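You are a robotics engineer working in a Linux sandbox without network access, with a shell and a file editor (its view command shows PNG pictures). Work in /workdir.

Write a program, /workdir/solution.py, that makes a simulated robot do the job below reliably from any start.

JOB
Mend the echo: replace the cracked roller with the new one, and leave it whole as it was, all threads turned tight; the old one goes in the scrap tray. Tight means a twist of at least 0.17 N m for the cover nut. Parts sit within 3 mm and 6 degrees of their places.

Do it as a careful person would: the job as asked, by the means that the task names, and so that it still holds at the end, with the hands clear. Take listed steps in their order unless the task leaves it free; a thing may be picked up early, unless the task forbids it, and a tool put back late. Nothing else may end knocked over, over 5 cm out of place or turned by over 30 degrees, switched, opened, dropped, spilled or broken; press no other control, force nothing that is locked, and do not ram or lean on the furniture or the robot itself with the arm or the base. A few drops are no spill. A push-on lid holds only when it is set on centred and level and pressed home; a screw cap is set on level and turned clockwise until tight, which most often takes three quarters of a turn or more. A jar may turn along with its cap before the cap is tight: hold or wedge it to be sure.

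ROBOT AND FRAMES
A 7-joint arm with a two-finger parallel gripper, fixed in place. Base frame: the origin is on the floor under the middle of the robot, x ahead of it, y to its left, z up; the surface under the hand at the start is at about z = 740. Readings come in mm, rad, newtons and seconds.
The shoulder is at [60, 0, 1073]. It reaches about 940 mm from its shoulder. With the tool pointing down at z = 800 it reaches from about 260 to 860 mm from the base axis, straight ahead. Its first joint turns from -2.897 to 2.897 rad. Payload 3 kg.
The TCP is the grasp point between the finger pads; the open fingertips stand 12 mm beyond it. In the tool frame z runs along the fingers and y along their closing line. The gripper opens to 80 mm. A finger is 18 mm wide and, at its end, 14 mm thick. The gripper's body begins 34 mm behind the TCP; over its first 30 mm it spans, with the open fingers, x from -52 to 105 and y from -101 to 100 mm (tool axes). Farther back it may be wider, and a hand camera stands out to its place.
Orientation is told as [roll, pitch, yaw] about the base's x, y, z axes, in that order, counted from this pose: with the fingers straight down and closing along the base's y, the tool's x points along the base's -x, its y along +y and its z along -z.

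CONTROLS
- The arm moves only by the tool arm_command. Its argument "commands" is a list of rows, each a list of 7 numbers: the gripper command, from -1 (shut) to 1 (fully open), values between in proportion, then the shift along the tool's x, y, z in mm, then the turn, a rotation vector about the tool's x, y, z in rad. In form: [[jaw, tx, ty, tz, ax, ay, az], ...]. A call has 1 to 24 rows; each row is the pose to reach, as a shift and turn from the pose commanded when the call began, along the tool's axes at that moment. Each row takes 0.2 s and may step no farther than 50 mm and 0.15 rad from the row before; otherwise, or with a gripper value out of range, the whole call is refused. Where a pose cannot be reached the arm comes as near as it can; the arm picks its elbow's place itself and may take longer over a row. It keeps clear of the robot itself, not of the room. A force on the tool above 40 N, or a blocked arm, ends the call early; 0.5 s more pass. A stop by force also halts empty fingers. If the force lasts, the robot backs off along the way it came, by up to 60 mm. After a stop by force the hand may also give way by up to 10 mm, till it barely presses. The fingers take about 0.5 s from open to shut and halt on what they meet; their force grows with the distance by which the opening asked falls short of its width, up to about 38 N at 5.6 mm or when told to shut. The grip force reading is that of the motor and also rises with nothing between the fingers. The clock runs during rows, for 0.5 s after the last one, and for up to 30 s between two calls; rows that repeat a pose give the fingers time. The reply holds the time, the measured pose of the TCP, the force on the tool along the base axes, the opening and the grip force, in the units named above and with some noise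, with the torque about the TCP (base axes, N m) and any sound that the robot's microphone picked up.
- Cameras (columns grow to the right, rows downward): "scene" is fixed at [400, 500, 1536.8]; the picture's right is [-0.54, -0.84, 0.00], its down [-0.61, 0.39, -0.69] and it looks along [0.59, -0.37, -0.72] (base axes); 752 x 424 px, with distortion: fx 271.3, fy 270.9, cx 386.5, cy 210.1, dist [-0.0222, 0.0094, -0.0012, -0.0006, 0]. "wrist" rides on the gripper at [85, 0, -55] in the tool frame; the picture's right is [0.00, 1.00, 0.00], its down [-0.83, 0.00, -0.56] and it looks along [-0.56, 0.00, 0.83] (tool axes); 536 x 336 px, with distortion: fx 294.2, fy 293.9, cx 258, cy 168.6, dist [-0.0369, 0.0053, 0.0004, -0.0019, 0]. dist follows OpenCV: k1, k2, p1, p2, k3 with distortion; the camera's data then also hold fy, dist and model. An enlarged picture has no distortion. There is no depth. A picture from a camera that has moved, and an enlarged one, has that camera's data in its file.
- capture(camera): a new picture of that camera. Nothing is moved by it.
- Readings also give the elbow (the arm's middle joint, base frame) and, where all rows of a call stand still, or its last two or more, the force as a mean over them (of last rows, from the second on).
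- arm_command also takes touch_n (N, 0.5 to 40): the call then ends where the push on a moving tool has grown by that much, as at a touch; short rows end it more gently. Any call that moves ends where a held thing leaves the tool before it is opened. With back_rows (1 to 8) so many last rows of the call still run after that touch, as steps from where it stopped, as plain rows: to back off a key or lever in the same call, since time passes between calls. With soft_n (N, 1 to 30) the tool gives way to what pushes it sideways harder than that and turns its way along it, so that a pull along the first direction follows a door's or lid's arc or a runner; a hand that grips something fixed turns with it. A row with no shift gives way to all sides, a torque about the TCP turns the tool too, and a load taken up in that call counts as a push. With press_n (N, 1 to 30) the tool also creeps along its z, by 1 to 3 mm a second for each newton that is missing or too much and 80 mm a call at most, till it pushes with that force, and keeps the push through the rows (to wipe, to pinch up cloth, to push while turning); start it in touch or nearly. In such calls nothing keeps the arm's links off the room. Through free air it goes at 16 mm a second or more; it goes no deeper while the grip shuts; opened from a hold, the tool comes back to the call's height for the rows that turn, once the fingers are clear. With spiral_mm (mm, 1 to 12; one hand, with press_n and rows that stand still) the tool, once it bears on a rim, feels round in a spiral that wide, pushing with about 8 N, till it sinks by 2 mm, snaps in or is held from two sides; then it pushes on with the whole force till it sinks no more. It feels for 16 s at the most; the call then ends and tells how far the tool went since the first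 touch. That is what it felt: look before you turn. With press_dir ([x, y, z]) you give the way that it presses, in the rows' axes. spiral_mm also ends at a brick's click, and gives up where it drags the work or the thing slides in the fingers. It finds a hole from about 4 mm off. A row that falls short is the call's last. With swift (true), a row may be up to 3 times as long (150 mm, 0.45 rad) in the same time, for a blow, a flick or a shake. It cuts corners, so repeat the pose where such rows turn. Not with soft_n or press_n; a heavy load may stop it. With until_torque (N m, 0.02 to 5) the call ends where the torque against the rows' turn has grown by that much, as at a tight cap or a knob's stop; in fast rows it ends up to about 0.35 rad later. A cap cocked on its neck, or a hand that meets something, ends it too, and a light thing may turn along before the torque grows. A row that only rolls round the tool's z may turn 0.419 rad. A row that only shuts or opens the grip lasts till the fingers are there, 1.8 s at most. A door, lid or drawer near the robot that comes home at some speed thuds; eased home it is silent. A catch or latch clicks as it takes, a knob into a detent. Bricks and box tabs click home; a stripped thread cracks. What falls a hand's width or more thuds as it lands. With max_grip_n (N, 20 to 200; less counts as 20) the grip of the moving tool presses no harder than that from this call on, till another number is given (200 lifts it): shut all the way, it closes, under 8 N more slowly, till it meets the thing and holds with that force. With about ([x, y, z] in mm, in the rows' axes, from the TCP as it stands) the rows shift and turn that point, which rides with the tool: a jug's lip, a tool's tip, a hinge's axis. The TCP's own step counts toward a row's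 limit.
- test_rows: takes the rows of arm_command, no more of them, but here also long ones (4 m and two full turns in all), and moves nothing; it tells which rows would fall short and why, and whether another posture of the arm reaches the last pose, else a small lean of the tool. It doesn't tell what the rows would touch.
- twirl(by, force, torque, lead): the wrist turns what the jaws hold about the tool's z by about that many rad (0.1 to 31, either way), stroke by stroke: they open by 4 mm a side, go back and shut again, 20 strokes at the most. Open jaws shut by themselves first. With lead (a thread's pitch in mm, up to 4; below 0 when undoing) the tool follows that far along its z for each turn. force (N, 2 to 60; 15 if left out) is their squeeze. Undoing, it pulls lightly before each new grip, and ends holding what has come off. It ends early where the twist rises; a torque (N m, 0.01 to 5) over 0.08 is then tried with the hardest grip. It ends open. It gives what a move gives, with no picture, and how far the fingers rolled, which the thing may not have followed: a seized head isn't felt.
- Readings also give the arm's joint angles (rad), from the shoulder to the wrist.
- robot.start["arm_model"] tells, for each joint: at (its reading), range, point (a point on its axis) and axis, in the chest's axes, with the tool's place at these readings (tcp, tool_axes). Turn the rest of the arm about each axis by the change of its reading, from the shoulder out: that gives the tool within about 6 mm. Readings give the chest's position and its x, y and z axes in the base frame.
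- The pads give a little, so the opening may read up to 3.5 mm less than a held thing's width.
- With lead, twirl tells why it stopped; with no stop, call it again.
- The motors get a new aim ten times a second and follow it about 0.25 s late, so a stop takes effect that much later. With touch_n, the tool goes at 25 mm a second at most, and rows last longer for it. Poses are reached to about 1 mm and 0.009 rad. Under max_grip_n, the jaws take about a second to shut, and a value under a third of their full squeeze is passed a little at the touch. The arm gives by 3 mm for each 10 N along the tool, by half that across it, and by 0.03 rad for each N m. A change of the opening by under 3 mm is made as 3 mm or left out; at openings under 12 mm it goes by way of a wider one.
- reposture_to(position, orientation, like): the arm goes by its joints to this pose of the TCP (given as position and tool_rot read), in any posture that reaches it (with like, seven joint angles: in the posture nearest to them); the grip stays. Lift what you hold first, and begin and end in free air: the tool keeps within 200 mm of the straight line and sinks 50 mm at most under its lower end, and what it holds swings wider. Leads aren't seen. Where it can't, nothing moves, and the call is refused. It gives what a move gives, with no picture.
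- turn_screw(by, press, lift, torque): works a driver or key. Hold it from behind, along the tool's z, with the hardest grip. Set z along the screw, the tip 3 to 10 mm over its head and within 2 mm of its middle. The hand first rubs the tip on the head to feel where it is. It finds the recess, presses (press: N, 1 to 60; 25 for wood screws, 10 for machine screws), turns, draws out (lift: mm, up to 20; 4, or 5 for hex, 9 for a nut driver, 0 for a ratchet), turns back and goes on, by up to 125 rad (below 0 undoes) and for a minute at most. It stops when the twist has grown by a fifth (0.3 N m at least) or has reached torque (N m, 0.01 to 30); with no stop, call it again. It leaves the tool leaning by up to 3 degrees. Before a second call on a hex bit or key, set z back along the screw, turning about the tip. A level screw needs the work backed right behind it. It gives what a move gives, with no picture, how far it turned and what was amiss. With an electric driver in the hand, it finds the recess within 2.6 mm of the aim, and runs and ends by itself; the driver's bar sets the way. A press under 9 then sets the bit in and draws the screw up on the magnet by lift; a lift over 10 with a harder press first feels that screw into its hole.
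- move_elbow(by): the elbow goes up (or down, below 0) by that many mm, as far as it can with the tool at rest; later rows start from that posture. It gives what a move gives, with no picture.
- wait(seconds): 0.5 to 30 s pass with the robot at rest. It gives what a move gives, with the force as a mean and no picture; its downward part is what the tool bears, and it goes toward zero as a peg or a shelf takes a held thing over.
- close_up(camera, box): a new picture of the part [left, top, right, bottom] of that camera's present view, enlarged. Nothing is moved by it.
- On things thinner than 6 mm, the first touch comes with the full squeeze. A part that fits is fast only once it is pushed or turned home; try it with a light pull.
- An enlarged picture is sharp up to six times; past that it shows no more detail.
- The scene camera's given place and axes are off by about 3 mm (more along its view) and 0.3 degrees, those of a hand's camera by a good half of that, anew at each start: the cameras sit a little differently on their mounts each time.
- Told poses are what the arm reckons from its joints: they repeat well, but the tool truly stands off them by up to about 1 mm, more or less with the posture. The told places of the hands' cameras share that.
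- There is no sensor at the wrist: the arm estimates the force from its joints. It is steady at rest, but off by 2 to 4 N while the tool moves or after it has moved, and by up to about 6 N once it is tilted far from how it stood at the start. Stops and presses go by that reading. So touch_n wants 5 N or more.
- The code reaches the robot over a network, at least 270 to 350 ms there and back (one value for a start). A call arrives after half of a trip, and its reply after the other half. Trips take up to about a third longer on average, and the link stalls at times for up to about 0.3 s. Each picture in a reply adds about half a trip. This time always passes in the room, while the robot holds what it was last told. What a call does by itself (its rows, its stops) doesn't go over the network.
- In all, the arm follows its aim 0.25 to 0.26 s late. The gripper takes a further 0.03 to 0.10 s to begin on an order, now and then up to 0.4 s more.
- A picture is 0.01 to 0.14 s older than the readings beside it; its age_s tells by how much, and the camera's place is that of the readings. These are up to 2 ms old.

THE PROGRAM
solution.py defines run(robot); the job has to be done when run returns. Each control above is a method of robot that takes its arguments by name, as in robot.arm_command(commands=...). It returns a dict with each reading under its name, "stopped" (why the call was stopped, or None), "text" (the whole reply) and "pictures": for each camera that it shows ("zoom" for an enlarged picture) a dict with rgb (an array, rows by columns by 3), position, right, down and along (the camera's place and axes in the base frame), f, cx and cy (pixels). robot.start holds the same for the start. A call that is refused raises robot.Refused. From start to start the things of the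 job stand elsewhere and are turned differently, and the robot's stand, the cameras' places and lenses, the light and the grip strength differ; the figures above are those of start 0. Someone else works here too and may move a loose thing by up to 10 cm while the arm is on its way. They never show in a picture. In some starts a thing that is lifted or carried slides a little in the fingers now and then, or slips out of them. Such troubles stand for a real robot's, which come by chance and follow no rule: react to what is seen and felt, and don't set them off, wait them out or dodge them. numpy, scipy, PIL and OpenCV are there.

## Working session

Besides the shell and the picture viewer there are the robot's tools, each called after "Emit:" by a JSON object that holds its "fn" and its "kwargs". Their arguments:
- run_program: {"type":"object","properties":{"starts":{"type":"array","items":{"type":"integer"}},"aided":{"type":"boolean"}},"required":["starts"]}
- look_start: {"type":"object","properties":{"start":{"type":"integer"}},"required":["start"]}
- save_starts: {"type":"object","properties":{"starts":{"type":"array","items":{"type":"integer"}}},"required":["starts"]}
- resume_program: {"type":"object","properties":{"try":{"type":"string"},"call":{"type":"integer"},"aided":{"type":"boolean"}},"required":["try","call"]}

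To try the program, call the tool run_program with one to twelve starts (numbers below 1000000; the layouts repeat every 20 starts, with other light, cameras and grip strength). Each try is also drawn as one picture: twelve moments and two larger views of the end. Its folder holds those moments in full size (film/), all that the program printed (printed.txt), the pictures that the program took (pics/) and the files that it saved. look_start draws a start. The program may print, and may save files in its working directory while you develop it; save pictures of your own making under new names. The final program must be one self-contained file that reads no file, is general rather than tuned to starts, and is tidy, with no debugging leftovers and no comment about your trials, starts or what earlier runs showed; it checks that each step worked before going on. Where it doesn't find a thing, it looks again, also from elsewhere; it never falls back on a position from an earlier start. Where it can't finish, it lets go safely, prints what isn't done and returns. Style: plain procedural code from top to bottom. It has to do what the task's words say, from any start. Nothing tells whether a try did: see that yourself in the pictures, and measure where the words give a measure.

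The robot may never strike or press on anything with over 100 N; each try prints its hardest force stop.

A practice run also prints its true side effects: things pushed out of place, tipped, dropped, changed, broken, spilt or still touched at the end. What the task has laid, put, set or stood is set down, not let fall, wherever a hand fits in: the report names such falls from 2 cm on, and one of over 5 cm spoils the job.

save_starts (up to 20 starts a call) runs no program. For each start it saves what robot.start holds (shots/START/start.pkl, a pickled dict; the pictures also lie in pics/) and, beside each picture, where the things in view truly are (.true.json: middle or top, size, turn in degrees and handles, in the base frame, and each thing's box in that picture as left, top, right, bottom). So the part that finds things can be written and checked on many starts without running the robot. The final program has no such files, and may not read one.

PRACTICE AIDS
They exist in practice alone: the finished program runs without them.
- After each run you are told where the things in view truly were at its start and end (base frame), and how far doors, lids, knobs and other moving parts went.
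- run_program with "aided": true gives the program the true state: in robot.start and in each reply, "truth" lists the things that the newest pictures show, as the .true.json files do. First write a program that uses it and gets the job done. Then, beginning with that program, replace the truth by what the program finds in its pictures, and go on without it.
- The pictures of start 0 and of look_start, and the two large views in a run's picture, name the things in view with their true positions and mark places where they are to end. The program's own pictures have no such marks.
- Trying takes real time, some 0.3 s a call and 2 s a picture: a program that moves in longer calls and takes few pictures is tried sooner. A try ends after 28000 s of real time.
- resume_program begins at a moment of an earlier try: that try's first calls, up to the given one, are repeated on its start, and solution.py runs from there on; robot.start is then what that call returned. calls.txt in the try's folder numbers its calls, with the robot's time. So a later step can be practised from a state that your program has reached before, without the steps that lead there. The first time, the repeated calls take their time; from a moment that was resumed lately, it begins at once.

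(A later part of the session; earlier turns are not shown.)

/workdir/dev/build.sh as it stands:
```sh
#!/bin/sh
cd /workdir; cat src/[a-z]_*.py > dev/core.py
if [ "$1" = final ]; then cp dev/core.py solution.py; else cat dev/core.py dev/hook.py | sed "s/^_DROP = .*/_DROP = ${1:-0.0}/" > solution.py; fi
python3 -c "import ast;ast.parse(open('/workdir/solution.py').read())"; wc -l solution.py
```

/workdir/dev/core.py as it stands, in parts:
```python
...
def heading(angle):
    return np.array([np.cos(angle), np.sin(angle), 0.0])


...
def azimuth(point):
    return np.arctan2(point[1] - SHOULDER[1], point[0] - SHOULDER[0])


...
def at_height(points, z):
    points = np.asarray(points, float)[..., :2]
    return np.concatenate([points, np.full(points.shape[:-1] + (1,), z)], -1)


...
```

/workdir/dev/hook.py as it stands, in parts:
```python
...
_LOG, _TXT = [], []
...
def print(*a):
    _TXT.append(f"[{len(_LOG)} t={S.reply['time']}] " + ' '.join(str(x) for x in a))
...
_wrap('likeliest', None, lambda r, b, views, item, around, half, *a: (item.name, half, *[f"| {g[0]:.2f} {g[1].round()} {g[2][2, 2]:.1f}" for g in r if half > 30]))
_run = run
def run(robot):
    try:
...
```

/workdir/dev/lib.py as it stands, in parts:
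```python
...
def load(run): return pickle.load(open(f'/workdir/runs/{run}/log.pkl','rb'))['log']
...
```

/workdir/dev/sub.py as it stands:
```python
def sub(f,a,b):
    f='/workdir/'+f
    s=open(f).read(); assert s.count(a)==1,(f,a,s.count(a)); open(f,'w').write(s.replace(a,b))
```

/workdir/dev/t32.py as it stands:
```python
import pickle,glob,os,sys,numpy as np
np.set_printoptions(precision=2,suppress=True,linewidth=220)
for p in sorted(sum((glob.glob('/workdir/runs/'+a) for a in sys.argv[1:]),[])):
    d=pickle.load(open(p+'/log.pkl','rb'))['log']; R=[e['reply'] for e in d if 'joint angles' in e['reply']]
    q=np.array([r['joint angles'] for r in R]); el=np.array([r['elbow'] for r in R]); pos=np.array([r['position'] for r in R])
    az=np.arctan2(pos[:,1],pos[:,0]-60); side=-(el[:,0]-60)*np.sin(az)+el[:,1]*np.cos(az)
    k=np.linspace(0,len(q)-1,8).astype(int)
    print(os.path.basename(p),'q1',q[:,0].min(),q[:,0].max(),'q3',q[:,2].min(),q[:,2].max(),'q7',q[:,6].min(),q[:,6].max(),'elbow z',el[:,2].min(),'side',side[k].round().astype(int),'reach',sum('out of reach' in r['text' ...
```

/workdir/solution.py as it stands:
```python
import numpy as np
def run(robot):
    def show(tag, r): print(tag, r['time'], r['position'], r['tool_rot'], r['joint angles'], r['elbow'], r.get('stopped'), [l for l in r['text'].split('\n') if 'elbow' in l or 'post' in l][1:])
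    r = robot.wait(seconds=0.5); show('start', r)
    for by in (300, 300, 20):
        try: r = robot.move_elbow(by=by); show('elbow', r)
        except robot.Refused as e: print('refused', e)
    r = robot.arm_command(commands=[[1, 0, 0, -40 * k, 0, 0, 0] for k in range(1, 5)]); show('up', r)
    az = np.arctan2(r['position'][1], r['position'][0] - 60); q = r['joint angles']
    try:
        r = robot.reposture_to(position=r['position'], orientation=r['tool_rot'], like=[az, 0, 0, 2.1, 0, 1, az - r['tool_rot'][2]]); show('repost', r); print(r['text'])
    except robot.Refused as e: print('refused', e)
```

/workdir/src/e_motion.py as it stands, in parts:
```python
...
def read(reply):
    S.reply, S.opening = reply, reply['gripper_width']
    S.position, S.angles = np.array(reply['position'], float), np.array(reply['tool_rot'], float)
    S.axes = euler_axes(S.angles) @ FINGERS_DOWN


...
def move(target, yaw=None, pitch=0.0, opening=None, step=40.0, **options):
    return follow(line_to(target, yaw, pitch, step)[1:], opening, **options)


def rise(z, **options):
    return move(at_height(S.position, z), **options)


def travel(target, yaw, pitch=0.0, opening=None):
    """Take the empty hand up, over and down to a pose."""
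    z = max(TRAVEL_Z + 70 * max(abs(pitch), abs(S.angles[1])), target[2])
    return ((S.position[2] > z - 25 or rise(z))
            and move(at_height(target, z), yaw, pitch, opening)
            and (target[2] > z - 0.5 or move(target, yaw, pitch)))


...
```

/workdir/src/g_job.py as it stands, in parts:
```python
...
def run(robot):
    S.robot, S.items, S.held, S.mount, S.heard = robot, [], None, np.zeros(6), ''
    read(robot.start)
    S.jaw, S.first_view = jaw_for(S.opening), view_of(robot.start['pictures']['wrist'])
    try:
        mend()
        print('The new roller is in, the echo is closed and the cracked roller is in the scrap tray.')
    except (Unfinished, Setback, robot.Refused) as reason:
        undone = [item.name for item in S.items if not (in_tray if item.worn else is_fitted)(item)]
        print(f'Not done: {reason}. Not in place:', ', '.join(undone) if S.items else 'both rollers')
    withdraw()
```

```bash
cd /workdir && cat dev/sub.py && python3 - <<'E'
exec(open('dev/sub.py').read())
sub('src/e_motion.py','''def travel(target, yaw, pitch=0.0, opening=None):
    """Take the empty hand up, over and down to a pose."""
    z = max(TRAVEL_Z + 70 * max(abs(pitch), abs(S.angles[1])), target[2])
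    return ((S.position[2] > z - 25 or rise(z))
            and move(at_height(target, z), yaw, pitch, opening)
            and (target[2] > z - 0.5 or move(target, yaw, pitch)))
''','''def mind_elbow():
    """Bring the elbow back over the arm if it has wandered aside, which would take the first joint to its stop."""
    twist, side = abs(S.reply['joint angles'][2]), azimuth(S.position)
    with suppress(S.robot.Refused):
        if twist > 1.5:
            move(at_height(SHOULDER + 470 * heading(side)[:2], 1090.0), side)
            if S.position[2] > 1070:
                read(S.robot.reposture_to(position=S.position.tolist(), orientation=S.angles.tolist(),
                                          like=[float(side), 0.0, 0.0, 2.1, 0.0, 1.0, 0.0]))
        elif twist > 0.6:
            read(S.robot.move_elbow(by=300))


def travel(target, yaw, pitch=0.0, opening=None):
    """Take the empty hand up, over and down to a pose."""
    z = max(TRAVEL_Z + 70 * max(abs(pitch), abs(S.angles[1])), target[2])
    if S.position[2] > z - 25 or rise(z):
        mind_elbow()
        if move(at_height(target, z), yaw, pitch, opening) and target[2] < z - 0.5:
            move(target, yaw, pitch)
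''')
E
grep -n "travel(" src/*.py
```

```text
def sub(f,a,b):
    f='/workdir/'+f
    s=open(f).read(); assert s.count(a)==1,(f,a,s.count(a)); open(f,'w').write(s.replace(a,b))
src/e_motion.py:81:def travel(target, yaw, pitch=0.0, opening=None):
src/e_motion.py:124:    travel(point + height * UP - (0.675 * height - 48) * heading(yaw), yaw, 0.0, opening)
src/f_find.py:5:    travel(at_height(SHOULDER + reach * heading(angle)[:2], 1070.0), angle, 0.33, 80.0)
src/f_find.py:27:        travel(at_height(pose, z) - back * heading(yaw), yaw)
src/g_job.py:73:        travel(tcp + 120 * UP, yaw, grip.pitch)
```

```bash
cd /workdir && dev/build.sh
```

```text
1522 solution.py
```

Emit:
{"fn": "run_program", "kwargs": {"starts": [117,107,123,121,135,131]}}

```text
start 117: the program ran to its end; ended at 1016 s after 461 calls; force stops 0; side effects: none; picture: runs/034_start117/film.png
truly, at the start (base frame, mm): tape echo middle [178.0, 459.0, 794.0], turned 46.0 degrees; new roller middle [-28.0, 510.0, 747.0], turned -169.0 degrees; head cover middle [192.0, 446.0, 826.0], turned 46.0 degrees; cover nut middle [124.0, 375.0, 844.0], turned 46.0 degrees; cover nut middle [260.0, 516.0, 844.0], turned 46.0 degrees; scrap tray top [395.0, 585.0, 744.0], turned 0.0 degrees
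truly, at the end (base frame, mm): tape echo middle [179.0, 458.0, 794.0], turned 46.0 degrees; head cover middle [193.0, 445.0, 826.0], turned 46.0 degrees; cover nut middle [125.0, 374.0, 844.0], turned 16.0 degrees; cover nut middle [261.0, 515.0, 844.0], turned -166.0 degrees; cracked roller middle [391.0, 588.0, 751.0], turned 45.0 degrees; scrap tray top [396.0, 585.0, 744.0], turned 0.0 degrees; scrap tray middle [396.0, 585.0, 753.0], turned 0.0 degrees; echo leaflet middle [198.0, 841.0, 873.0], turned 3.0 degrees
[458 t=1012.0] The new roller is in, the echo is closed and the cracked roller is in the scrap tray.

start 107: the program ran to its end; ended at 1053 s after 473 calls; force stops 0; side effects: none; picture: runs/034_start107/film.png
truly, at the start (base frame, mm): tape echo middle [461.0, 182.0, 794.0], turned -42.0 degrees; new roller middle [331.0, 336.0, 747.0], turned -138.0 degrees; head cover middle [448.0, 168.0, 826.0], turned -42.0 degrees; cover nut middle [375.0, 233.0, 844.0], turned -42.0 degrees; cover nut middle [521.0, 102.0, 844.0], turned -42.0 degrees; scrap tray top [533.0, 371.0, 744.0], turned 173.0 degrees
truly, at the end (base frame, mm): tape echo middle [459.0, 181.0, 794.0], turned -42.0 degrees; head cover middle [447.0, 166.0, 826.0], turned -42.0 degrees; cover nut middle [373.0, 232.0, 844.0], turned 80.0 degrees; cover nut middle [520.0, 101.0, 844.0], turned 101.0 degrees; cracked roller middle [533.0, 375.0, 751.0], turned 129.0 degrees; scrap tray top [533.0, 371.0, 744.0], turned 173.0 degrees; scrap tray middle [533.0, 371.0, 753.0], turned 173.0 degrees; echo leaflet middle [775.0, 487.0, 873.0], turned -51.0 degrees; caddy middle [222.0, 505.0, 766.0], turned -45.0 degrees
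[470 t=1049.3] The new roller is in, the echo is closed and the cracked roller is in the scrap tray.

start 123: the program ran to its end; ended at 969 s after 446 calls; force stops 0; side effects: none; picture: runs/034_start123/film.png
truly, at the start (base frame, mm): tape echo middle [528.0, 130.0, 794.0], turned -52.0 degrees; new roller middle [676.0, 237.0, 747.0], turned 88.0 degrees; head cover middle [512.0, 118.0, 826.0], turned -52.0 degrees; cover nut middle [452.0, 195.0, 844.0], turned -52.0 degrees; cover nut middle [573.0, 41.0, 844.0], turned -52.0 degrees; scrap tray top [799.0, 99.0, 744.0], turned -45.0 degrees; caddy middle [293.0, 434.0, 766.0], turned -45.0 degrees; head cleaner bottle middle [269.0, 643.0, 780.0], turned -45.0 degrees; duster middle [127.0, 630.0, 756.0], its own corners [[36.0, 703.0, 742.0], [56.0, 598.0, 741.0], [134.0, 506.0, 741.0], [180.0, 674.0, 741.0]], 29% lying open
truly, at the end (base frame, mm): tape echo middle [527.0, 130.0, 794.0], turned -52.0 degrees; head cover middle [511.0, 118.0, 826.0], turned -51.0 degrees; cover nut middle [451.0, 194.0, 844.0], turned 71.0 degrees; cover nut middle [572.0, 41.0, 844.0], turned -93.0 degrees; cracked roller middle [800.0, 102.0, 751.0], turned -60.0 degrees; scrap tray top [799.0, 99.0, 744.0], turned -45.0 degrees; scrap tray middle [799.0, 99.0, 753.0], turned -45.0 degrees; echo leaflet middle [821.0, 387.0, 873.0], turned -40.0 degrees
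[443 t=964.5] The new roller is in, the echo is closed and the cracked roller is in the scrap tray.

start 121: the program ran to its end; ended at 936 s after 431 calls; force stops 0; side effects: none; picture: runs/034_start121/film.png
truly, at the start (base frame, mm): tape echo middle [631.0, 260.0, 794.0], turned -34.0 degrees; new roller middle [574.0, 113.0, 747.0], turned -79.0 degrees; head cover middle [620.0, 244.0, 826.0], turned -34.0 degrees; cover nut middle [539.0, 299.0, 844.0], turned -34.0 degrees; cover nut middle [701.0, 189.0, 844.0], turned -34.0 degrees; scrap tray top [799.0, 99.0, 744.0], turned -45.0 degrees; caddy middle [293.0, 434.0, 766.0], turned -45.0 degrees
truly, at the end (base frame, mm): tape echo middle [630.0, 259.0, 794.0], turned -34.0 degrees; head cover middle [619.0, 244.0, 826.0], turned -34.0 degrees; cover nut middle [538.0, 298.0, 844.0], turned -69.0 degrees; cover nut middle [700.0, 188.0, 844.0], turned 106.0 degrees; cracked roller middle [793.0, 111.0, 751.0], turned -142.0 degrees; scrap tray top [799.0, 99.0, 744.0], turned -45.0 degrees; scrap tray middle [799.0, 99.0, 753.0], turned -45.0 degrees; echo leaflet middle [874.0, 389.0, 873.0], turned -41.0 degrees
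[428 t=932.3] The new roller is in, the echo is closed and the cracked roller is in the scrap tray.

start 135: the program ran to its end; ended at 940 s after 436 calls; force stops 0; side effects: none; picture: runs/034_start135/film.png
truly, at the start (base frame, mm): tape echo middle [465.0, 279.0, 794.0], turned -33.0 degrees; new roller middle [457.0, 21.0, 747.0], turned 147.0 degrees; head cover middle [454.0, 262.0, 826.0], turned -33.0 degrees; cover nut middle [372.0, 316.0, 844.0], turned -33.0 degrees; cover nut middle [536.0, 209.0, 844.0], turned -33.0 degrees; scrap tray top [577.0, 42.0, 744.0], turned -29.0 degrees; scrap tray middle [577.0, 42.0, 753.0], turned -29.0 degrees
truly, at the end (base frame, mm): tape echo middle [464.0, 278.0, 794.0], turned -33.0 degrees; new roller middle [483.0, 241.0, 811.0], turned 177.0 degrees; head cover middle [454.0, 262.0, 826.0], turned -33.0 degrees; cover nut middle [371.0, 315.0, 844.0], turned 90.0 degrees; cover nut middle [535.0, 208.0, 844.0], turned -65.0 degrees; cracked roller middle [580.0, 46.0, 751.0], turned -73.0 degrees; scrap tray top [577.0, 42.0, 744.0], turned -29.0 degrees; scrap tray middle [577.0, 42.0, 753.0], turned -29.0 degrees
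[433 t=936.2] The new roller is in, the echo is closed and the cracked roller is in the scrap tray.

start 131: the program ran to its end; ended at 949 s after 437 calls; force stops 0; side effects: none; picture: runs/034_start131/film.png
truly, at the start (base frame, mm): tape echo middle [490.0, 226.0, 794.0], turned -42.0 degrees; new roller middle [370.0, 405.0, 747.0], turned 34.0 degrees; head cover middle [477.0, 211.0, 826.0], turned -42.0 degrees; cover nut middle [405.0, 277.0, 844.0], turned -42.0 degrees; cover nut middle [550.0, 146.0, 844.0], turned -42.0 degrees; scrap tray top [693.0, 134.0, 744.0], turned -45.0 degrees; caddy middle [187.0, 470.0, 766.0], turned -45.0 degrees; caddy leaflet middle [420.0, 802.0, 873.0], turned -45.0 degrees
truly, at the end (base frame, mm): tape echo middle [489.0, 224.0, 794.0], turned -42.0 degrees; head cover middle [476.0, 209.0, 826.0], turned -43.0 degrees; cover nut middle [403.0, 275.0, 844.0], turned 85.0 degrees; cover nut middle [548.0, 144.0, 844.0], turned -79.0 degrees; cracked roller middle [698.0, 135.0, 751.0], turned 31.0 degrees; scrap tray top [694.0, 134.0, 744.0], turned -45.0 degrees; scrap tray middle [694.0, 134.0, 753.0], turned -45.0 degrees; echo leaflet middle [715.0, 430.0, 873.0], turned -57.0 degrees
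[434 t=945.4] The new roller is in, the echo is closed and the cracked roller is in the scrap tray.
```

```bash
cd /workdir; python3 dev/t32.py '034*'; grep -h "Trying again\|Traceback" runs/034*/log.txt; python3 - <<'E'
import pickle,glob,numpy as np
for p in sorted(glob.glob('/workdir/runs/034*')):
    d=pickle.load(open(p+'/log.pkl','rb'))['log']
    print(p)
    for i,e in enumerate(d):
        if e['name'] in('move_elbow','reposture_to'):
            prev=[x for x in d[:i] if 'joint angles' in x['reply']][-1]['reply']
            r=e['reply']
            print('  ',i,e['name'],'>'.join(e['stack'][1:4]),round(prev['joint angles'][2],2),round(r['joint angles'][2],2),np.round(np.array(r['position'])-prev['position'],1),r['stopped'],round(r['time']-prev['time'],1))
E
```

```text
034_start107 q1 -0.443 1.03 q3 -0.471 0.894 q7 -2.904 1.822 elbow z 1202.9 side [  0 -12   3   6   0  -1  -8 -11] reach 4 rep 4
034_start117 q1 0.374 1.604 q3 -0.19 0.85 q7 -2.403 1.407 elbow z 1142.9 side [  0   0  -6 -16 -27   5 -44 -15] reach 13 rep 13
034_start121 q1 -0.178 1.147 q3 -0.546 0.592 q7 -2.421 1.278 elbow z 1107.0 side [  4  26  11  13 -35   4  17 -19] reach 0 rep 0
034_start123 q1 -0.653 1.185 q3 -0.768 0.967 q7 -2.998 1.363 elbow z 1146.0 side [  3  -1   9  49 -23 -36 -62 -53] reach 13 rep 13
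034_start131 q1 -0.585 0.918 q3 -0.482 0.916 q7 -2.477 1.642 elbow z 1232.0 side [  4   1 -10 -22 -29 -36 -86 -29] reach 7 rep 7
034_start135 q1 -0.417 0.812 q3 -0.489 1.075 q7 -2.342 1.384 elbow z 1235.0 side [ -2 -34 -26  11 -22 -45 -20  -8] reach 6 rep 6
[211 t=475.5] Trying again: the fingers missed the new roller
/workdir/runs/034_start107
   308 move_elbow put_cover_on>bring>find 0.69 0.55 [0.1 0.3 0.3] None 2.1
   311 move_elbow put_cover_on>bring>find 0.89 0.39 [ 0.1 -0.4  0.3] None 9.9
   384 move_elbow put_cover_on>bring>find 0.65 0.65 [0.  0.  0.1] None 1.8
   462 move_elbow bring>find>locate 0.65 0.51 [ 0.  -0.1  0. ] None 10.1
/workdir/runs/034_start117
   63 move_elbow take_cover_off>bring>find 0.6 0.6 [0.1 0.  0.1] None 1.2
   68 move_elbow take_cover_off>bring>find 0.62 0.62 [0.2 0.  0. ] None 15.7
   122 move_elbow take_cover_off>bring>find 0.76 0.51 [-0.6 -0.5 -0.1] None 1.5
   144 move_elbow take_cover_off>bring>find 0.65 0.5 [0.1 0.6 0. ] None 1.4
   238 move_elbow bring>find>locate 0.69 0.69 [-0.3  0.2  0.6] None 1.2
   241 move_elbow bring>find>locate 0.65 0.65 [ 0.1  0.  -0.1] None 1.7
   246 move_elbow bring>find>locate 0.72 0.72 [0.1 0.  0. ] None 1.8
   267 move_elbow bring>find>locate 0.81 0.81 [-0.1  0.2 -0.1] None 1.2
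   270 move_elbow bring>find>locate 0.77 0.77 [-0.1  0.   0. ] None 1.7
   275 move_elbow put_cover_on>bring>find 0.85 0.56 [-0.4 -0.9  0.1] None 2.2
   367 move_elbow put_cover_on>bring>find 0.64 0.64 [ 0.   0.  -0.1] None 1.2
   370 move_elbow put_cover_on>bring>find 0.77 0.51 [ 0.2 -0.3 -0.1] None 2.1
   373 move_elbow put_cover_on>bring>find 0.76 0.34 [-0.2  0.  -0.2] None 2.4
/workdir/runs/034_start121
/workdir/runs/034_start123
   3 move_elbow find_echo>survey>travel -0.76 -0.76 [-0.2  0.5  0. ] None 1.8
   10 move_elbow find_echo>travel>mind_elbow -0.6 -0.6 [0.2 0.1 0.1] None 1.7
   13 move_elbow find_echo>travel>mind_elbow -0.64 -0.64 [ 0.1 -0.1  0.2] None 1.7
   16 move_elbow find_echo>travel>mind_elbow -0.77 -0.77 [ 0.1 -0.1  0.1] None 1.8
   19 move_elbow take_cover_off>bring>find -0.65 -0.65 [ 0.5  0.  -0.4] None 7.4
   155 move_elbow bring>grasp>aim_at -0.68 -0.68 [-0.1  0.2  0. ] None 3.8
   174 move_elbow bring>find>locate -0.67 -0.67 [-0.6  0.8  0.2] None 2.1
   180 move_elbow bring>is_scrapped>check_tray -0.72 -0.72 [0.2 0.  0.5] None 1.2
   202 move_elbow bring>is_scrapped>check_tray -0.65 -0.35 [0.3 0.  0.4] None 1.5
   351 move_elbow put_cover_on>bring>find 0.75 0.75 [0.  0.  0.1] None 1.2
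   354 move_elbow put_cover_on>bring>find 0.77 0.77 [ 0.1  0.1 -0.1] None 1.8
   357 move_elbow put_cover_on>bring>find 0.97 0.97 [0.1 0.1 0. ] None 2.0
   360 move_elbow put_cover_on>bring>find 0.83 0.56 [0.  0.2 0.2] None 2.0
/workdir/runs/034_start131
   271 move_elbow put_cover_on>bring>find 0.81 0.61 [ 0.  -0.1 -0.1] None 10.1
   340 move_elbow put_cover_on>bring>find 0.63 0.63 [ 0.   0.1 -0.5] None 1.2
   343 move_elbow put_cover_on>bring>find 0.65 0.65 [ 0.1 -0.3 -0.3] None 1.6
   346 move_elbow put_cover_on>bring>find 0.72 0.72 [ 0.1 -0.3  0. ] None 1.9
   349 move_elbow put_cover_on>bring>find 0.66 0.66 [-0.2  0.   0. ] None 1.8
   416 move_elbow put_cover_on>bring>find 0.65 0.65 [0.1 0.1 0.3] None 1.2
   426 move_elbow bring>find>locate 0.65 0.65 [0.  0.1 0. ] None 9.9
/workdir/runs/034_start135
   271 move_elbow put_cover_on>bring>find 0.65 0.65 [0. 0. 0.] None 9.5
   274 move_elbow put_cover_on>bring>find 0.62 0.62 [-0.2 -0.2 -0.2] None 1.6
   341 move_elbow put_cover_on>bring>find 0.89 0.89 [ 0.1  0.2 -0.1] None 1.1
   344 move_elbow put_cover_on>bring>find 0.9 0.9 [0.  0.1 0. ] None 1.5
   347 move_elbow put_cover_on>bring>find 1.07 1.07 [-0.2  0.1  0. ] None 1.8
   350 move_elbow put_cover_on>bring>find 0.94 0.08 [0.  0.2 0.5] None 2.6
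```

View /workdir/runs/034_start117/film.png

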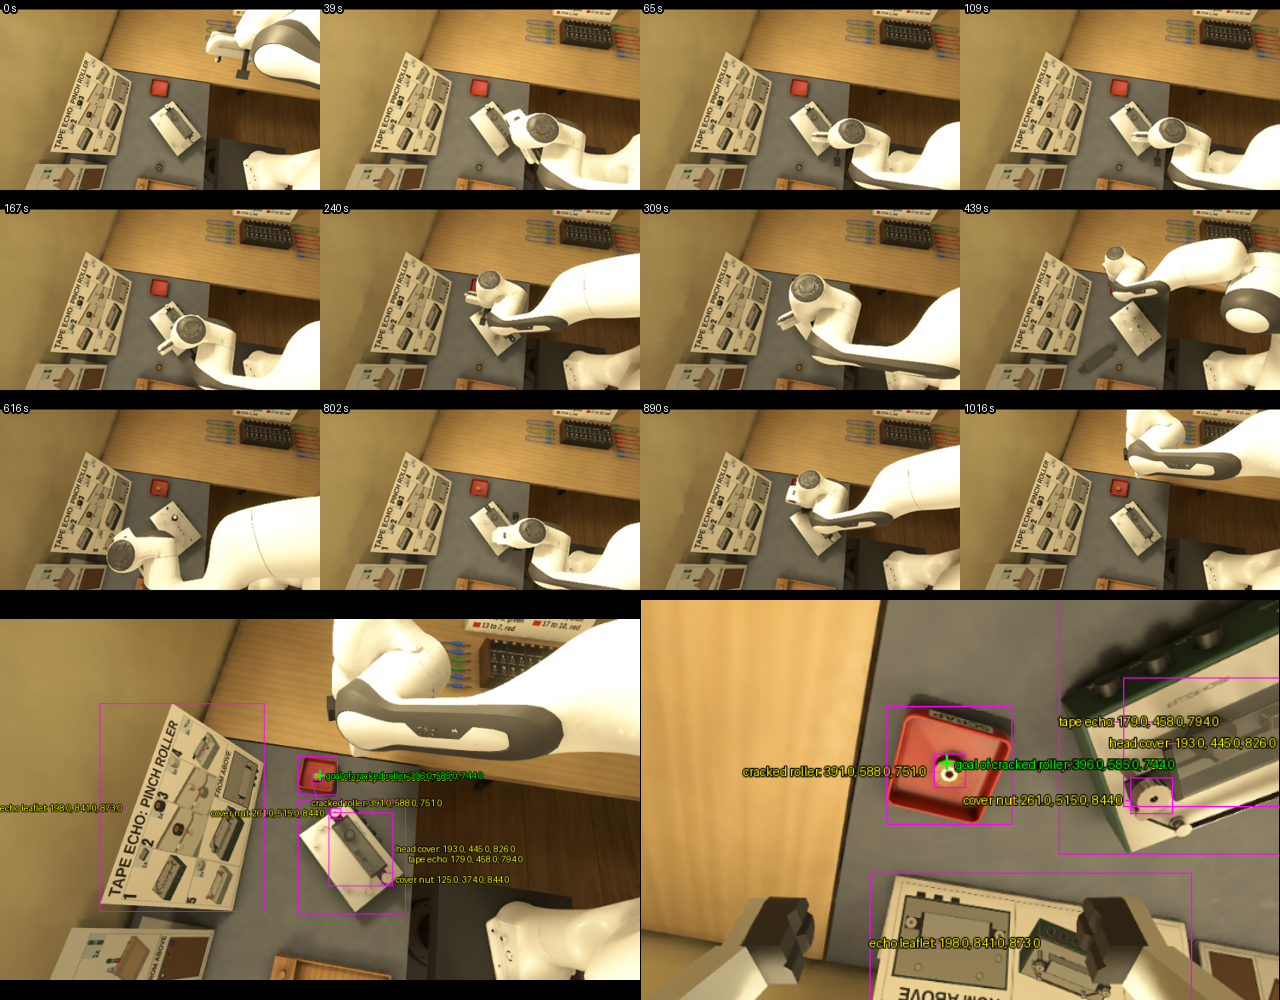

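```bash
cd /workdir && f=$(grep -l "Trying again" runs/034*/log.txt); echo $f; grep -n -B14 -A16 "Trying again" $f | cut -c1-220
```

```text
runs/034_start107/log.txt
14-[149 t=353.1]   likeliest head cover 16
15-[149 t=353.1]   best_pose head cover 0.65 [702.25 247.05 750.  ] [-0.78 -0.35  0.  ] tilt 0
16-[153 t=371.6]   best_pose roller cap 0.87 [474.15 143.23 825.  ] [-0.17 -0.28  0.  ] tilt 0
17-[153 t=371.6]   choose_grasp roller cap 1.8 [0. 0. 9.] -0.8 0.0 17 17.0
18-[157 t=376.5]   check_echo [ 0.43 -0.15 -0.02]
19-[162 t=384.3]    !! bring>grasp>rise>move>follow>send None pop [474.3, 143.3, 849.7] 
20-[171 t=401.2]   best_pose roller cap 0.75 [485.   203.58 808.04] [-0.16 -0.18  0.  ] tilt 0
21-[175 t=408.8]   best_pose cracked roller 0.86 [474.18 143.05 811.  ] [-0.14 -0.46  0.  ] tilt 0
22-[178 t=414.5]   choose_grasp cracked roller 9.0 [0.  0.  7.6] 0.51 0.0 30 30.4
23-[182 t=418.9]   check_echo [-0.15  0.05  0.02]
24-[187 t=428.1]   choose_place cracked roller 17.3 [532.89 374.6  758.4 ] 3.14 0.0
25-[197 t=450.1]   best_pose cracked roller 0.84 [532.39 374.56 751.  ] [-0.2  -0.41  0.  ] tilt 0
26-[204 t=461.7]   best_pose new roller 0.97 [330.88 335.16 747.  ] [-0.89 -1.01  0.  ] tilt 0
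27-[204 t=461.7]   choose_grasp new roller 3.4 [0.  0.  7.6] -1.49 0.0 30 30.4
28:[211 t=475.5] Trying again: the fingers missed the new roller
29-[216 t=483.6]   check_echo [ 0.29 -0.34 -0.  ]
30-[220 t=490.2]   likeliest head cover 16
31-[220 t=490.2]   best_pose head cover 0.65 [702.22 247.25 750.  ] [-0.03  0.19  0.  ] tilt 0
32-[224 t=507.0]   likeliest new roller 16
33-[224 t=507.0]   best_pose new roller 0.05 [331.25 335.16 747.  ] [0. 0. 0.] tilt 0
34-[234 t=536.4]   likeliest new roller 120 | 0.74 [271. 311. 747.] 1.0 | 0.25 [211. 347. 756.] 0.0 | 0.23 [409. 305. 818.] 0.7 | 0.23 [433. 341. 756.] 0.7 | 0.22 [364. 257. 818.] 0.7
35-[238 t=560.5]   likeliest new roller 16
36-[238 t=560.5]   best_pose new roller 0.93 [272.05 310.44 747.  ] [ 0.79 -0.72  0.  ] tilt 0
37-[238 t=560.5]   choose_grasp new roller 3.3 [0.  0.  7.6] -1.18 0.0 30 30.4
38-[248 t=583.6]   check_echo [-0.3   0.28 -0.04]
39-[249 t=583.6]   inspect_held new roller [ 0.05 -0.    0.06]
40-[253 t=590.6]   slide_on new roller True [-0.2  -0.08  0.14] 0.0
41-[259 t=598.7]   best_pose new roller 0.91 [473.62 143.05 811.  ] [-0.27 -0.27  0.  ] tilt 0
42-[263 t=606.8]   best_pose roller cap 0.75 [484.98 203.51 808.04] [-0.01 -0.07  0.  ] tilt 0
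43-[263 t=606.8]   choose_grasp roller cap 10.0 [0. 0. 9.] 0.39 0.0 17 17.0
44-[273 t=623.4]   check_echo [ 0.21 -0.07 -0.02]
```

```bash
cd /workdir && python3 - <<'E'
import pickle,glob,numpy as np,os
for p in sorted(glob.glob('/workdir/runs/03[14]*')+glob.glob('/workdir/runs/02[23]*')):
    d=pickle.load(open(p+'/log.pkl','rb'))['log']
    st=[(i,e) for i,e in enumerate(d) if 'tighten' in e['stack'] and 'stroke' in e['stack']]
    if not st: continue
    g=max(e['reply']['grasp_force'] for i,e in st)
    out=[]
    for k,(i,e) in enumerate(st):
        last = k==len(st)-1 or st[k+1][0]-i>8
        if last:
            out.append([ (round(x['reply']['moment'][2],2), 'T' if x['reply']['stopped'] else '-') for j,x in st[k-4:k+1]])
    heard=set(str(e['reply'].get('heard')) for e in d)
    print(os.path.basename(p),'grip',g,out,heard-{'None',''})
E
```

```text
022_start100 grip 36.6 [[(0.07, '-'), (-0.03, '-'), (-0.11, 'T'), (0.09, 'T'), (-0.18, 'T')], [(0.17, '-'), (0.1, '-'), (-0.02, 'T'), (0.06, 'T'), (-0.01, 'T')]] {'snap', 'pop'}
022_start101 grip 36.2 [[(0.19, '-'), (0.16, '-'), (0.08, 'T'), (0.06, 'T'), (0.13, 'T')], [(0.06, '-'), (-0.02, '-'), (0.08, 'T'), (0.18, 'T'), (0.3, 'T')]] {'snap', 'pop'}
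022_start102 grip 37.2 [[(-0.19, '-'), (-0.05, '-'), (-0.22, 'T'), (-0.22, 'T'), (-0.3, 'T')], [(-0.3, '-'), (-0.36, '-'), (-0.45, 'T'), (-0.2, 'T'), (-0.11, 'T')]] {'snap', 'pop'}
022_start103 grip 42.9 [[(0.05, '-'), (-0.15, '-'), (0.03, 'T'), (-0.17, 'T'), (-0.16, 'T')], [(0.15, '-'), (0.0, '-'), (-0.17, 'T'), (0.02, 'T'), (0.1, 'T')]] {'snap', 'pop'}
022_start104 grip 36.0 [[(-0.1, '-'), (0.0, '-'), (-0.1, 'T'), (-0.07, 'T'), (-0.14, 'T')], [(0.07, '-'), (0.1, '-'), (0.09, 'T'), (0.08, 'T'), (-0.15, 'T')]] {'snap', 'pop'}
022_start105 grip 41.1 [[(-0.17, 'T'), (-0.26, 'T'), (-0.1, 'T'), (-0.03, 'T'), (-0.11, '-')]] {'snap', 'pop'}
022_start106 grip 46.9 [[(0.0, '-'), (0.02, '-'), (-0.08, 'T'), (-0.11, 'T'), (-0.21, 'T')], [(0.03, '-'), (0.02, '-'), (0.14, 'T'), (0.0, 'T'), (0.04, 'T')]] {'snap', 'pop'}
022_start107 grip 47.0 [[(0.07, '-'), (0.02, '-'), (0.12, 'T'), (0.15, 'T'), (-0.11, 'T')], [(0.07, '-'), (0.12, '-'), (0.0, 'T'), (0.12, 'T'), (0.16, 'T')]] {'snap', 'pop'}
022_start108 grip 38.4 [[(-0.11, '-'), (-0.09, '-'), (0.02, 'T'), (-0.16, 'T'), (0.02, 'T')], [(-0.04, '-'), (0.08, '-'), (-0.22, 'T'), (-0.08, 'T'), (-0.05, 'T')]] {'snap', 'pop'}
022_start109 grip 45.7 [[(0.16, '-'), (-0.13, '-'), (0.16, 'T'), (0.06, 'T'), (-0.16, 'T')], [(-0.03, '-'), (0.01, '-'), (0.1, 'T'), (-0.18, 'T'), (-0.11, 'T')]] {'snap', 'pop'}
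022_start110 grip 47.0 [[(0.19, '-'), (0.03, '-'), (0.39, 'T'), (0.24, 'T'), (0.11, 'T')], [(0.22, '-'), (0.09, '-'), (0.26, 'T'), (0.33, 'T'), (0.32, 'T')]] {'snap', 'pop'}
022_start111 grip 35.9 [[(0.06, '-'), (0.19, '-'), (-0.1, 'T'), (-0.01, 'T'), (-0.15, 'T')], [(-0.06, '-'), (0.08, '-'), (-0.14, 'T'), (0.08, 'T'), (-0.2, 'T')]] {'snap', 'pop'}
023_start105 grip 41.3 [[(-0.15, '-'), (-0.1, '-'), (-0.36, 'T'), (-0.21, 'T'), (-0.06, 'T')], [(-0.27, '-'), (-0.04, '-'), (-0.11, 'T'), (-0.29, 'T'), (-0.15, 'T')]] {'snap', 'pop'}
023_start112 grip 42.7 [[(-0.28, '-'), (-0.17, '-'), (-0.25, 'T'), (-0.33, 'T'), (-0.15, 'T')], [(-0.29, '-'), (-0.39, '-'), (-0.21, 'T'), (-0.25, 'T'), (-0.2, 'T')]] {'snap', 'pop'}
023_start113 grip 47.2 [[(0.07, '-'), (0.07, '-'), (0.08, 'T'), (0.12, 'T'), (-0.1, 'T')], [(0.08, '-'), (0.17, '-'), (0.13, 'T'), (-0.03, 'T'), (-0.01, 'T')]] {'snap', 'pop'}
023_start114 grip 39.7 [[(0.07, '-'), (0.05, '-'), (0.36, 'T'), (0.37, 'T'), (0.22, 'T')], [(-0.02, '-'), (0.1, '-'), (0.2, 'T'), (0.29, 'T'), (0.22, 'T')]] {'snap', 'pop'}
023_start115 grip 37.1 [[(-0.12, '-'), (-0.14, '-'), (-0.12, 'T'), (-0.25, 'T'), (-0.05, 'T')], [(-0.18, '-'), (-0.04, '-'), (-0.19, 'T'), (-0.24, 'T'), (-0.11, 'T')]] {'snap', 'pop'}
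023_start116 grip 40.2 [[(0.21, '-'), (0.27, '-'), (0.08, 'T'), (0.12, 'T'), (0.36, 'T')], [(0.23, '-'), (0.11, '-'), (0.06, 'T'), (-0.01, 'T'), (-0.02, 'T')]] {'snap', 'pop'}
023_start117 grip 41.9 [[(0.05, '-'), (0.07, '-'), (0.02, 'T'), (-0.06, 'T'), (-0.03, 'T')], [(0.09, '-'), (0.13, '-'), (-0.09, 'T'), (-0.05, 'T'), (0.0, 'T')]] {'snap', 'pop'}
023_start118 grip 43.1 [[(0.21, '-'), (0.13, '-'), (0.05, 'T'), (-0.09, 'T'), (0.08, 'T')], [(0.02, '-'), (0.07, '-'), (0.13, 'T'), (0.1, 'T'), (0.1, 'T')]] {'snap', 'pop'}
023_start119 grip 44.3 [[(-0.06, '-'), (0.0, '-'), (-0.19, 'T'), (0.2, 'T'), (-0.07, 'T')], [(-0.06, '-'), (0.04, '-'), (0.06, 'T'), (-0.14, 'T'), (-0.02, 'T')]] {'snap', 'pop'}
031_start53 grip 40.3 [[(0.05, '-'), (-0.04, 'T'), (0.11, 'T'), (0.02, 'T'), (-0.17, '-')], [(-0.06, '-'), (-0.2, 'T'), (-0.06, 'T'), (0.05, 'T'), (-0.06, '-')]] {'snap', 'pop'}
031_start55 grip 40.3 [[(0.04, '-'), (0.03, 'T'), (-0.1, 'T'), (-0.15, 'T'), (0.29, '-')], [(0.03, '-'), (-0.1, 'T'), (-0.07, 'T'), (0.09, 'T'), (0.35, '-')]] {'snap', 'pop'}
031_start58 grip 35.8 [[(0.19, '-'), (0.1, 'T'), (0.06, 'T'), (0.19, 'T'), (0.26, '-')], [(0.12, '-'), (0.19, 'T'), (0.18, 'T'), (0.12, 'T'), (0.36, '-')]] {'snap', 'pop'}
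031_start59 grip 38.4 [[(0.29, '-'), (-0.08, 'T'), (0.02, 'T'), (0.04, 'T'), (0.01, '-')], [(0.15, '-'), (-0.04, 'T'), (0.32, 'T'), (-0.08, 'T'), (0.02, '-')]] {'snap', 'pop'}
031_start63 grip 35.1 [[(0.02, '-'), (0.05, 'T'), (0.13, 'T'), (0.19, 'T'), (0.0, '-')], [(0.05, '-'), (0.24, 'T'), (-0.24, 'T'), (-0.11, 'T'), (0.25, '-')]] {'snap', 'pop'}
034_start107 grip 46.7 [[(0.12, '-'), (-0.03, 'T'), (0.17, 'T'), (-0.18, 'T'), (0.3, '-')], [(0.14, '-'), (-0.03, 'T'), (-0.04, 'T'), (-0.07, 'T'), (-0.03, '-')]] {'snap', 'pop'}
034_start117 grip 42.3 [[(0.17, '-'), (0.04, 'T'), (0.04, 'T'), (0.02, 'T'), (-0.01, '-')], [(0.17, '-'), (0.16, 'T'), (0.04, 'T'), (0.13, 'T'), (0.31, '-')]] {'snap', 'pop'}
034_start121 grip 42.0 [[(0.04, '-'), (0.25, 'T'), (0.32, 'T'), (-0.05, 'T'), (0.21, '-')], [(0.11, '-'), (-0.01, 'T'), (0.25, 'T'), (0.12, 'T'), (0.06, '-')]] {'snap', 'pop'}
034_start123 grip 44.2 [[(-0.17, '-'), (-0.02, 'T'), (-0.08, 'T'), (-0.18, 'T'), (0.21, '-')], [(0.02, '-'), (-0.26, 'T'), (0.04, 'T'), (-0.18, 'T'), (-0.02, '-')]] {'snap', 'pop'}
034_start131 grip 37.2 [[(-0.19, '-'), (0.19, 'T'), (-0.11, 'T'), (-0.03, 'T'), (-0.16, '-')], [(0.04, '-'), (-0.13, 'T'), (-0.1, 'T'), (-0.05, 'T'), (0.1, '-')]] {'snap', 'pop'}
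034_start135 grip 45.0 [[(-0.2, '-'), (0.02, 'T'), (-0.09, 'T'), (-0.05, 'T'), (0.23, '-')], [(-0.06, '-'), (-0.15, 'T'), (-0.04, 'T'), (-0.07, 'T'), (0.01, '-')]] {'snap', 'pop'}
```

```bash
cd /workdir && python3 - <<'E'
import pickle,glob,numpy as np,os
n=0
for p in sorted(glob.glob('/workdir/runs/0*')):
    if not os.path.exists(p+'/log.txt'): continue
    t=open(p+'/log.txt').read().split('\n')
    ev=[l[:90] for l in t if 'INJECT' in l or 'slipped' in l]
    real=[]; prev=''
    for l in ev:
        if 'slipped' in l and 'INJECT' not in prev: real.append(l)
        prev=l
    n+=1
    print(os.path.basename(p), 'inj' if any('INJECT' in l for l in ev) else '', len(t), real)
print(n)
E
```

```text
016_start22  114 []
016_start23  32 []
016_start37  51 []
016_start39  114 []
017_start40  95 []
017_start41  93 []
017_start42  97 []
017_start44  15 []
017_start45  88 []
017_start46  7 []
017_start47  27 []
017_start48  90 []
017_start49  14 []
017_start50  90 []
017_start51  53 []
017_start52  94 []
018_start40  108 []
018_start42  118 []
019_start23  108 []
019_start44  123 []
019_start46  107 []
019_start47  107 []
019_start49  114 []
019_start50  156 []
019_start51  138 ['[63 t=145.1] Trying again: the cover nut slipped out of the fingers', '[421 t=946.5] Trying again: the cover nut slipped out of the fingers']
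020_start37  6 []
020_start40 inj 91 []
020_start41 inj 94 []
020_start42 inj 126 []
020_start45 inj 154 []
020_start48 inj 266 []
020_start50 inj 157 []
020_start52 inj 106 []
021_start37 inj 135 []
021_start40  6 []
021_start41  6 []
021_start42 inj 244 []
021_start45 inj 103 []
021_start48 inj 74 []
021_start50 inj 142 []
021_start52 inj 142 []
022_start100  107 []
022_start101  114 []
022_start102  114 []
022_start103  109 []
022_start104  131 ['[356 t=770.4] Trying again: the cover nut slipped out of the fingers', '[399 t=907.9] Trying again: the cover nut slipped out of the fingers']
022_start105  191 []
022_start106  115 ['[281 t=593.5] Trying again: the cover nut slipped out of the fingers']
022_start107  109 []
022_start108  107 []
022_start109  118 []
022_start110  116 []
022_start111  109 []
023_start105  69 []
023_start112  72 []
023_start113  72 []
023_start114  71 []
023_start115  71 []
023_start116  74 []
023_start117  75 []
023_start118  72 []
023_start119  70 []
031_start53 inj 97 []
031_start54 inj 53 []
031_start55 inj 123 []
031_start56 inj 59 []
031_start58 inj 101 []
031_start59  70 []
031_start61 inj 266 []
031_start63 inj 99 []
034_start107  83 []
034_start117  88 []
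034_start121  71 []
034_start123  82 []
034_start131  78 []
034_start135  77 []
76
```

```bash
cd /workdir && python3 - <<'E'
import pickle,glob,numpy as np,os
for p,idx in (('019_start51',(63,421)),('022_start104',(356,399)),('022_start106',(281,))):
    d=pickle.load(open('runs/'+p+'/log.pkl','rb'))['log']
    for i in idx:
        print(p,i)
        for k in range(i-4,i):
            e=d[k]; r=e['reply']
            print('   ',k,e['name'],'>'.join(e['stack'][2:]),len(e['kw'].get('commands',[])),r.get('time'),r.get('position'),r.get('gripper_width'),r.get('grasp_force'),r.get('stopped'),r.get('heard'))
E
grep -l "slip" runs/0*/printed.txt | head -30
```

```text
019_start51 63
    59 arm_command unscrew>swing_back>move>follow>send 1 138.1 [403.7, 276.4, 856.9] 32.7 0.0 None None
    60 arm_command unscrew>stroke>send 11 141.2 [404.6, 276.1, 857.1] 22.4 34.3 None None
    61 arm_command unscrew>rise>move>follow>send 1 142.2 [404.2, 276.0, 861.5] 22.4 34.6 None None
    62 arm_command set_aside>set_down>carry>follow>send 16 145.1 [449.2, 278.4, 865.5] 0.0 27.4 stopped in row 11: the held thing left the tool; the commanded pose is now the measured one None
019_start51 421
    417 arm_command grasp>lower_round>move>follow>send 1 941.6 [548.8, 215.0, 837.4] 33.0 0.0 None None
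    418 arm_command grasp>lower_round>move>follow>send 1 943.2 [549.0, 214.7, 818.0] 33.0 0.2 None None
    419 arm_command grasp>send 2 945.1 [549.0, 214.8, 817.9] 22.4 34.1 None None
    420 arm_command grasp>rise>move>follow>send 3 946.5 [548.6, 214.6, 833.4] 0.0 27.0 stopped in row 3: the held thing left the tool; the commanded pose is now the measured one None
022_start104 356
    352 arm_command grasp>lower_round>move>follow>send 1 763.9 [643.4, 45.2, 817.8] 32.8 0.1 None None
    353 arm_command grasp>send 2 765.9 [644.1, 44.7, 818.1] 23.0 35.1 None None
    354 arm_command grasp>rise>move>follow>send 3 767.4 [644.2, 44.3, 832.4] 23.0 35.5 None None
    355 arm_command fit>carry>follow>send 13 770.4 [641.1, 30.0, 863.6] 0.0 28.0 stopped in row 10: the held thing left the tool; the commanded pose is now the measured one None
022_start104 399
    395 arm_command grasp>lower_round>move>follow>send 1 898.4 [627.5, 355.3, 755.0] 34.9 0.0 None None
    396 arm_command grasp>send 2 900.3 [627.3, 355.7, 755.1] 23.4 36.0 None None
    397 arm_command grasp>rise>move>follow>send 3 901.8 [627.1, 355.5, 769.9] 23.4 35.6 None None
    398 arm_command fit>set_aside>set_down>carry>follow>send 12 907.9 [627.0, 356.2, 835.5] 0.0 28.2 stopped in row 11: the held thing left the tool; the commanded pose is now the measured one None
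022_start106 281
    277 arm_command grasp>lower_round>move>follow>send 1 587.4 [491.8, 421.7, 817.9] 34.7 0.0 None None
    278 arm_command grasp>send 2 589.4 [491.8, 421.6, 817.7] 22.8 46.4 None None
    279 arm_command grasp>rise>move>follow>send 3 590.8 [491.3, 420.8, 832.8] 22.8 45.4 None None
    280 arm_command fit>carry>follow>send 12 593.5 [480.3, 410.5, 869.6] 0.0 36.2 stopped in row 9: the held thing left the tool; the commanded pose is now the measured one None
```

```bash
cd /workdir && python3 - <<'E'
exec(open('dev/sub.py').read())
sub('src/g_job.py',"    except (Unfinished, Setback, robot.Refused) as reason:\n        undone","    except Exception as reason:\n        undone")
sub('dev/hook.py',"_run = run\n","""_mend = mend
def mend():
    try: _mend()
    except Exception:
        _TXT.append(_tb.format_exc()); raise
_run = run
""")
E
dev/build.sh; cat > dev/sum.py <<'E'
import pickle,glob,os,sys,numpy as np
for p in sorted(sum((glob.glob('/workdir/runs/'+a) for a in sys.argv[1:]),[])):
    t=open(p+'/log.txt').read().split('\n')
    d=pickle.load(open(p+'/log.pkl','rb'))['log']
    q=np.array([e['reply']['joint angles'] for e in d if 'joint angles' in e['reply']])
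    print(os.path.basename(p),len(d),'q3',abs(q[:,2]).max(),'rep',sum(e['name']=='reposture_to' for e in d))
    for l in t:
        if any(k in l for k in ('Trying','Traceback','Not done','out of sight','False','REACH','thud','crack ')) and 'mind_elbow' not in l and 'slide_on new' not in l[:0]: print('    ',l[:170])
E
```

```text
1527 solution.py
```

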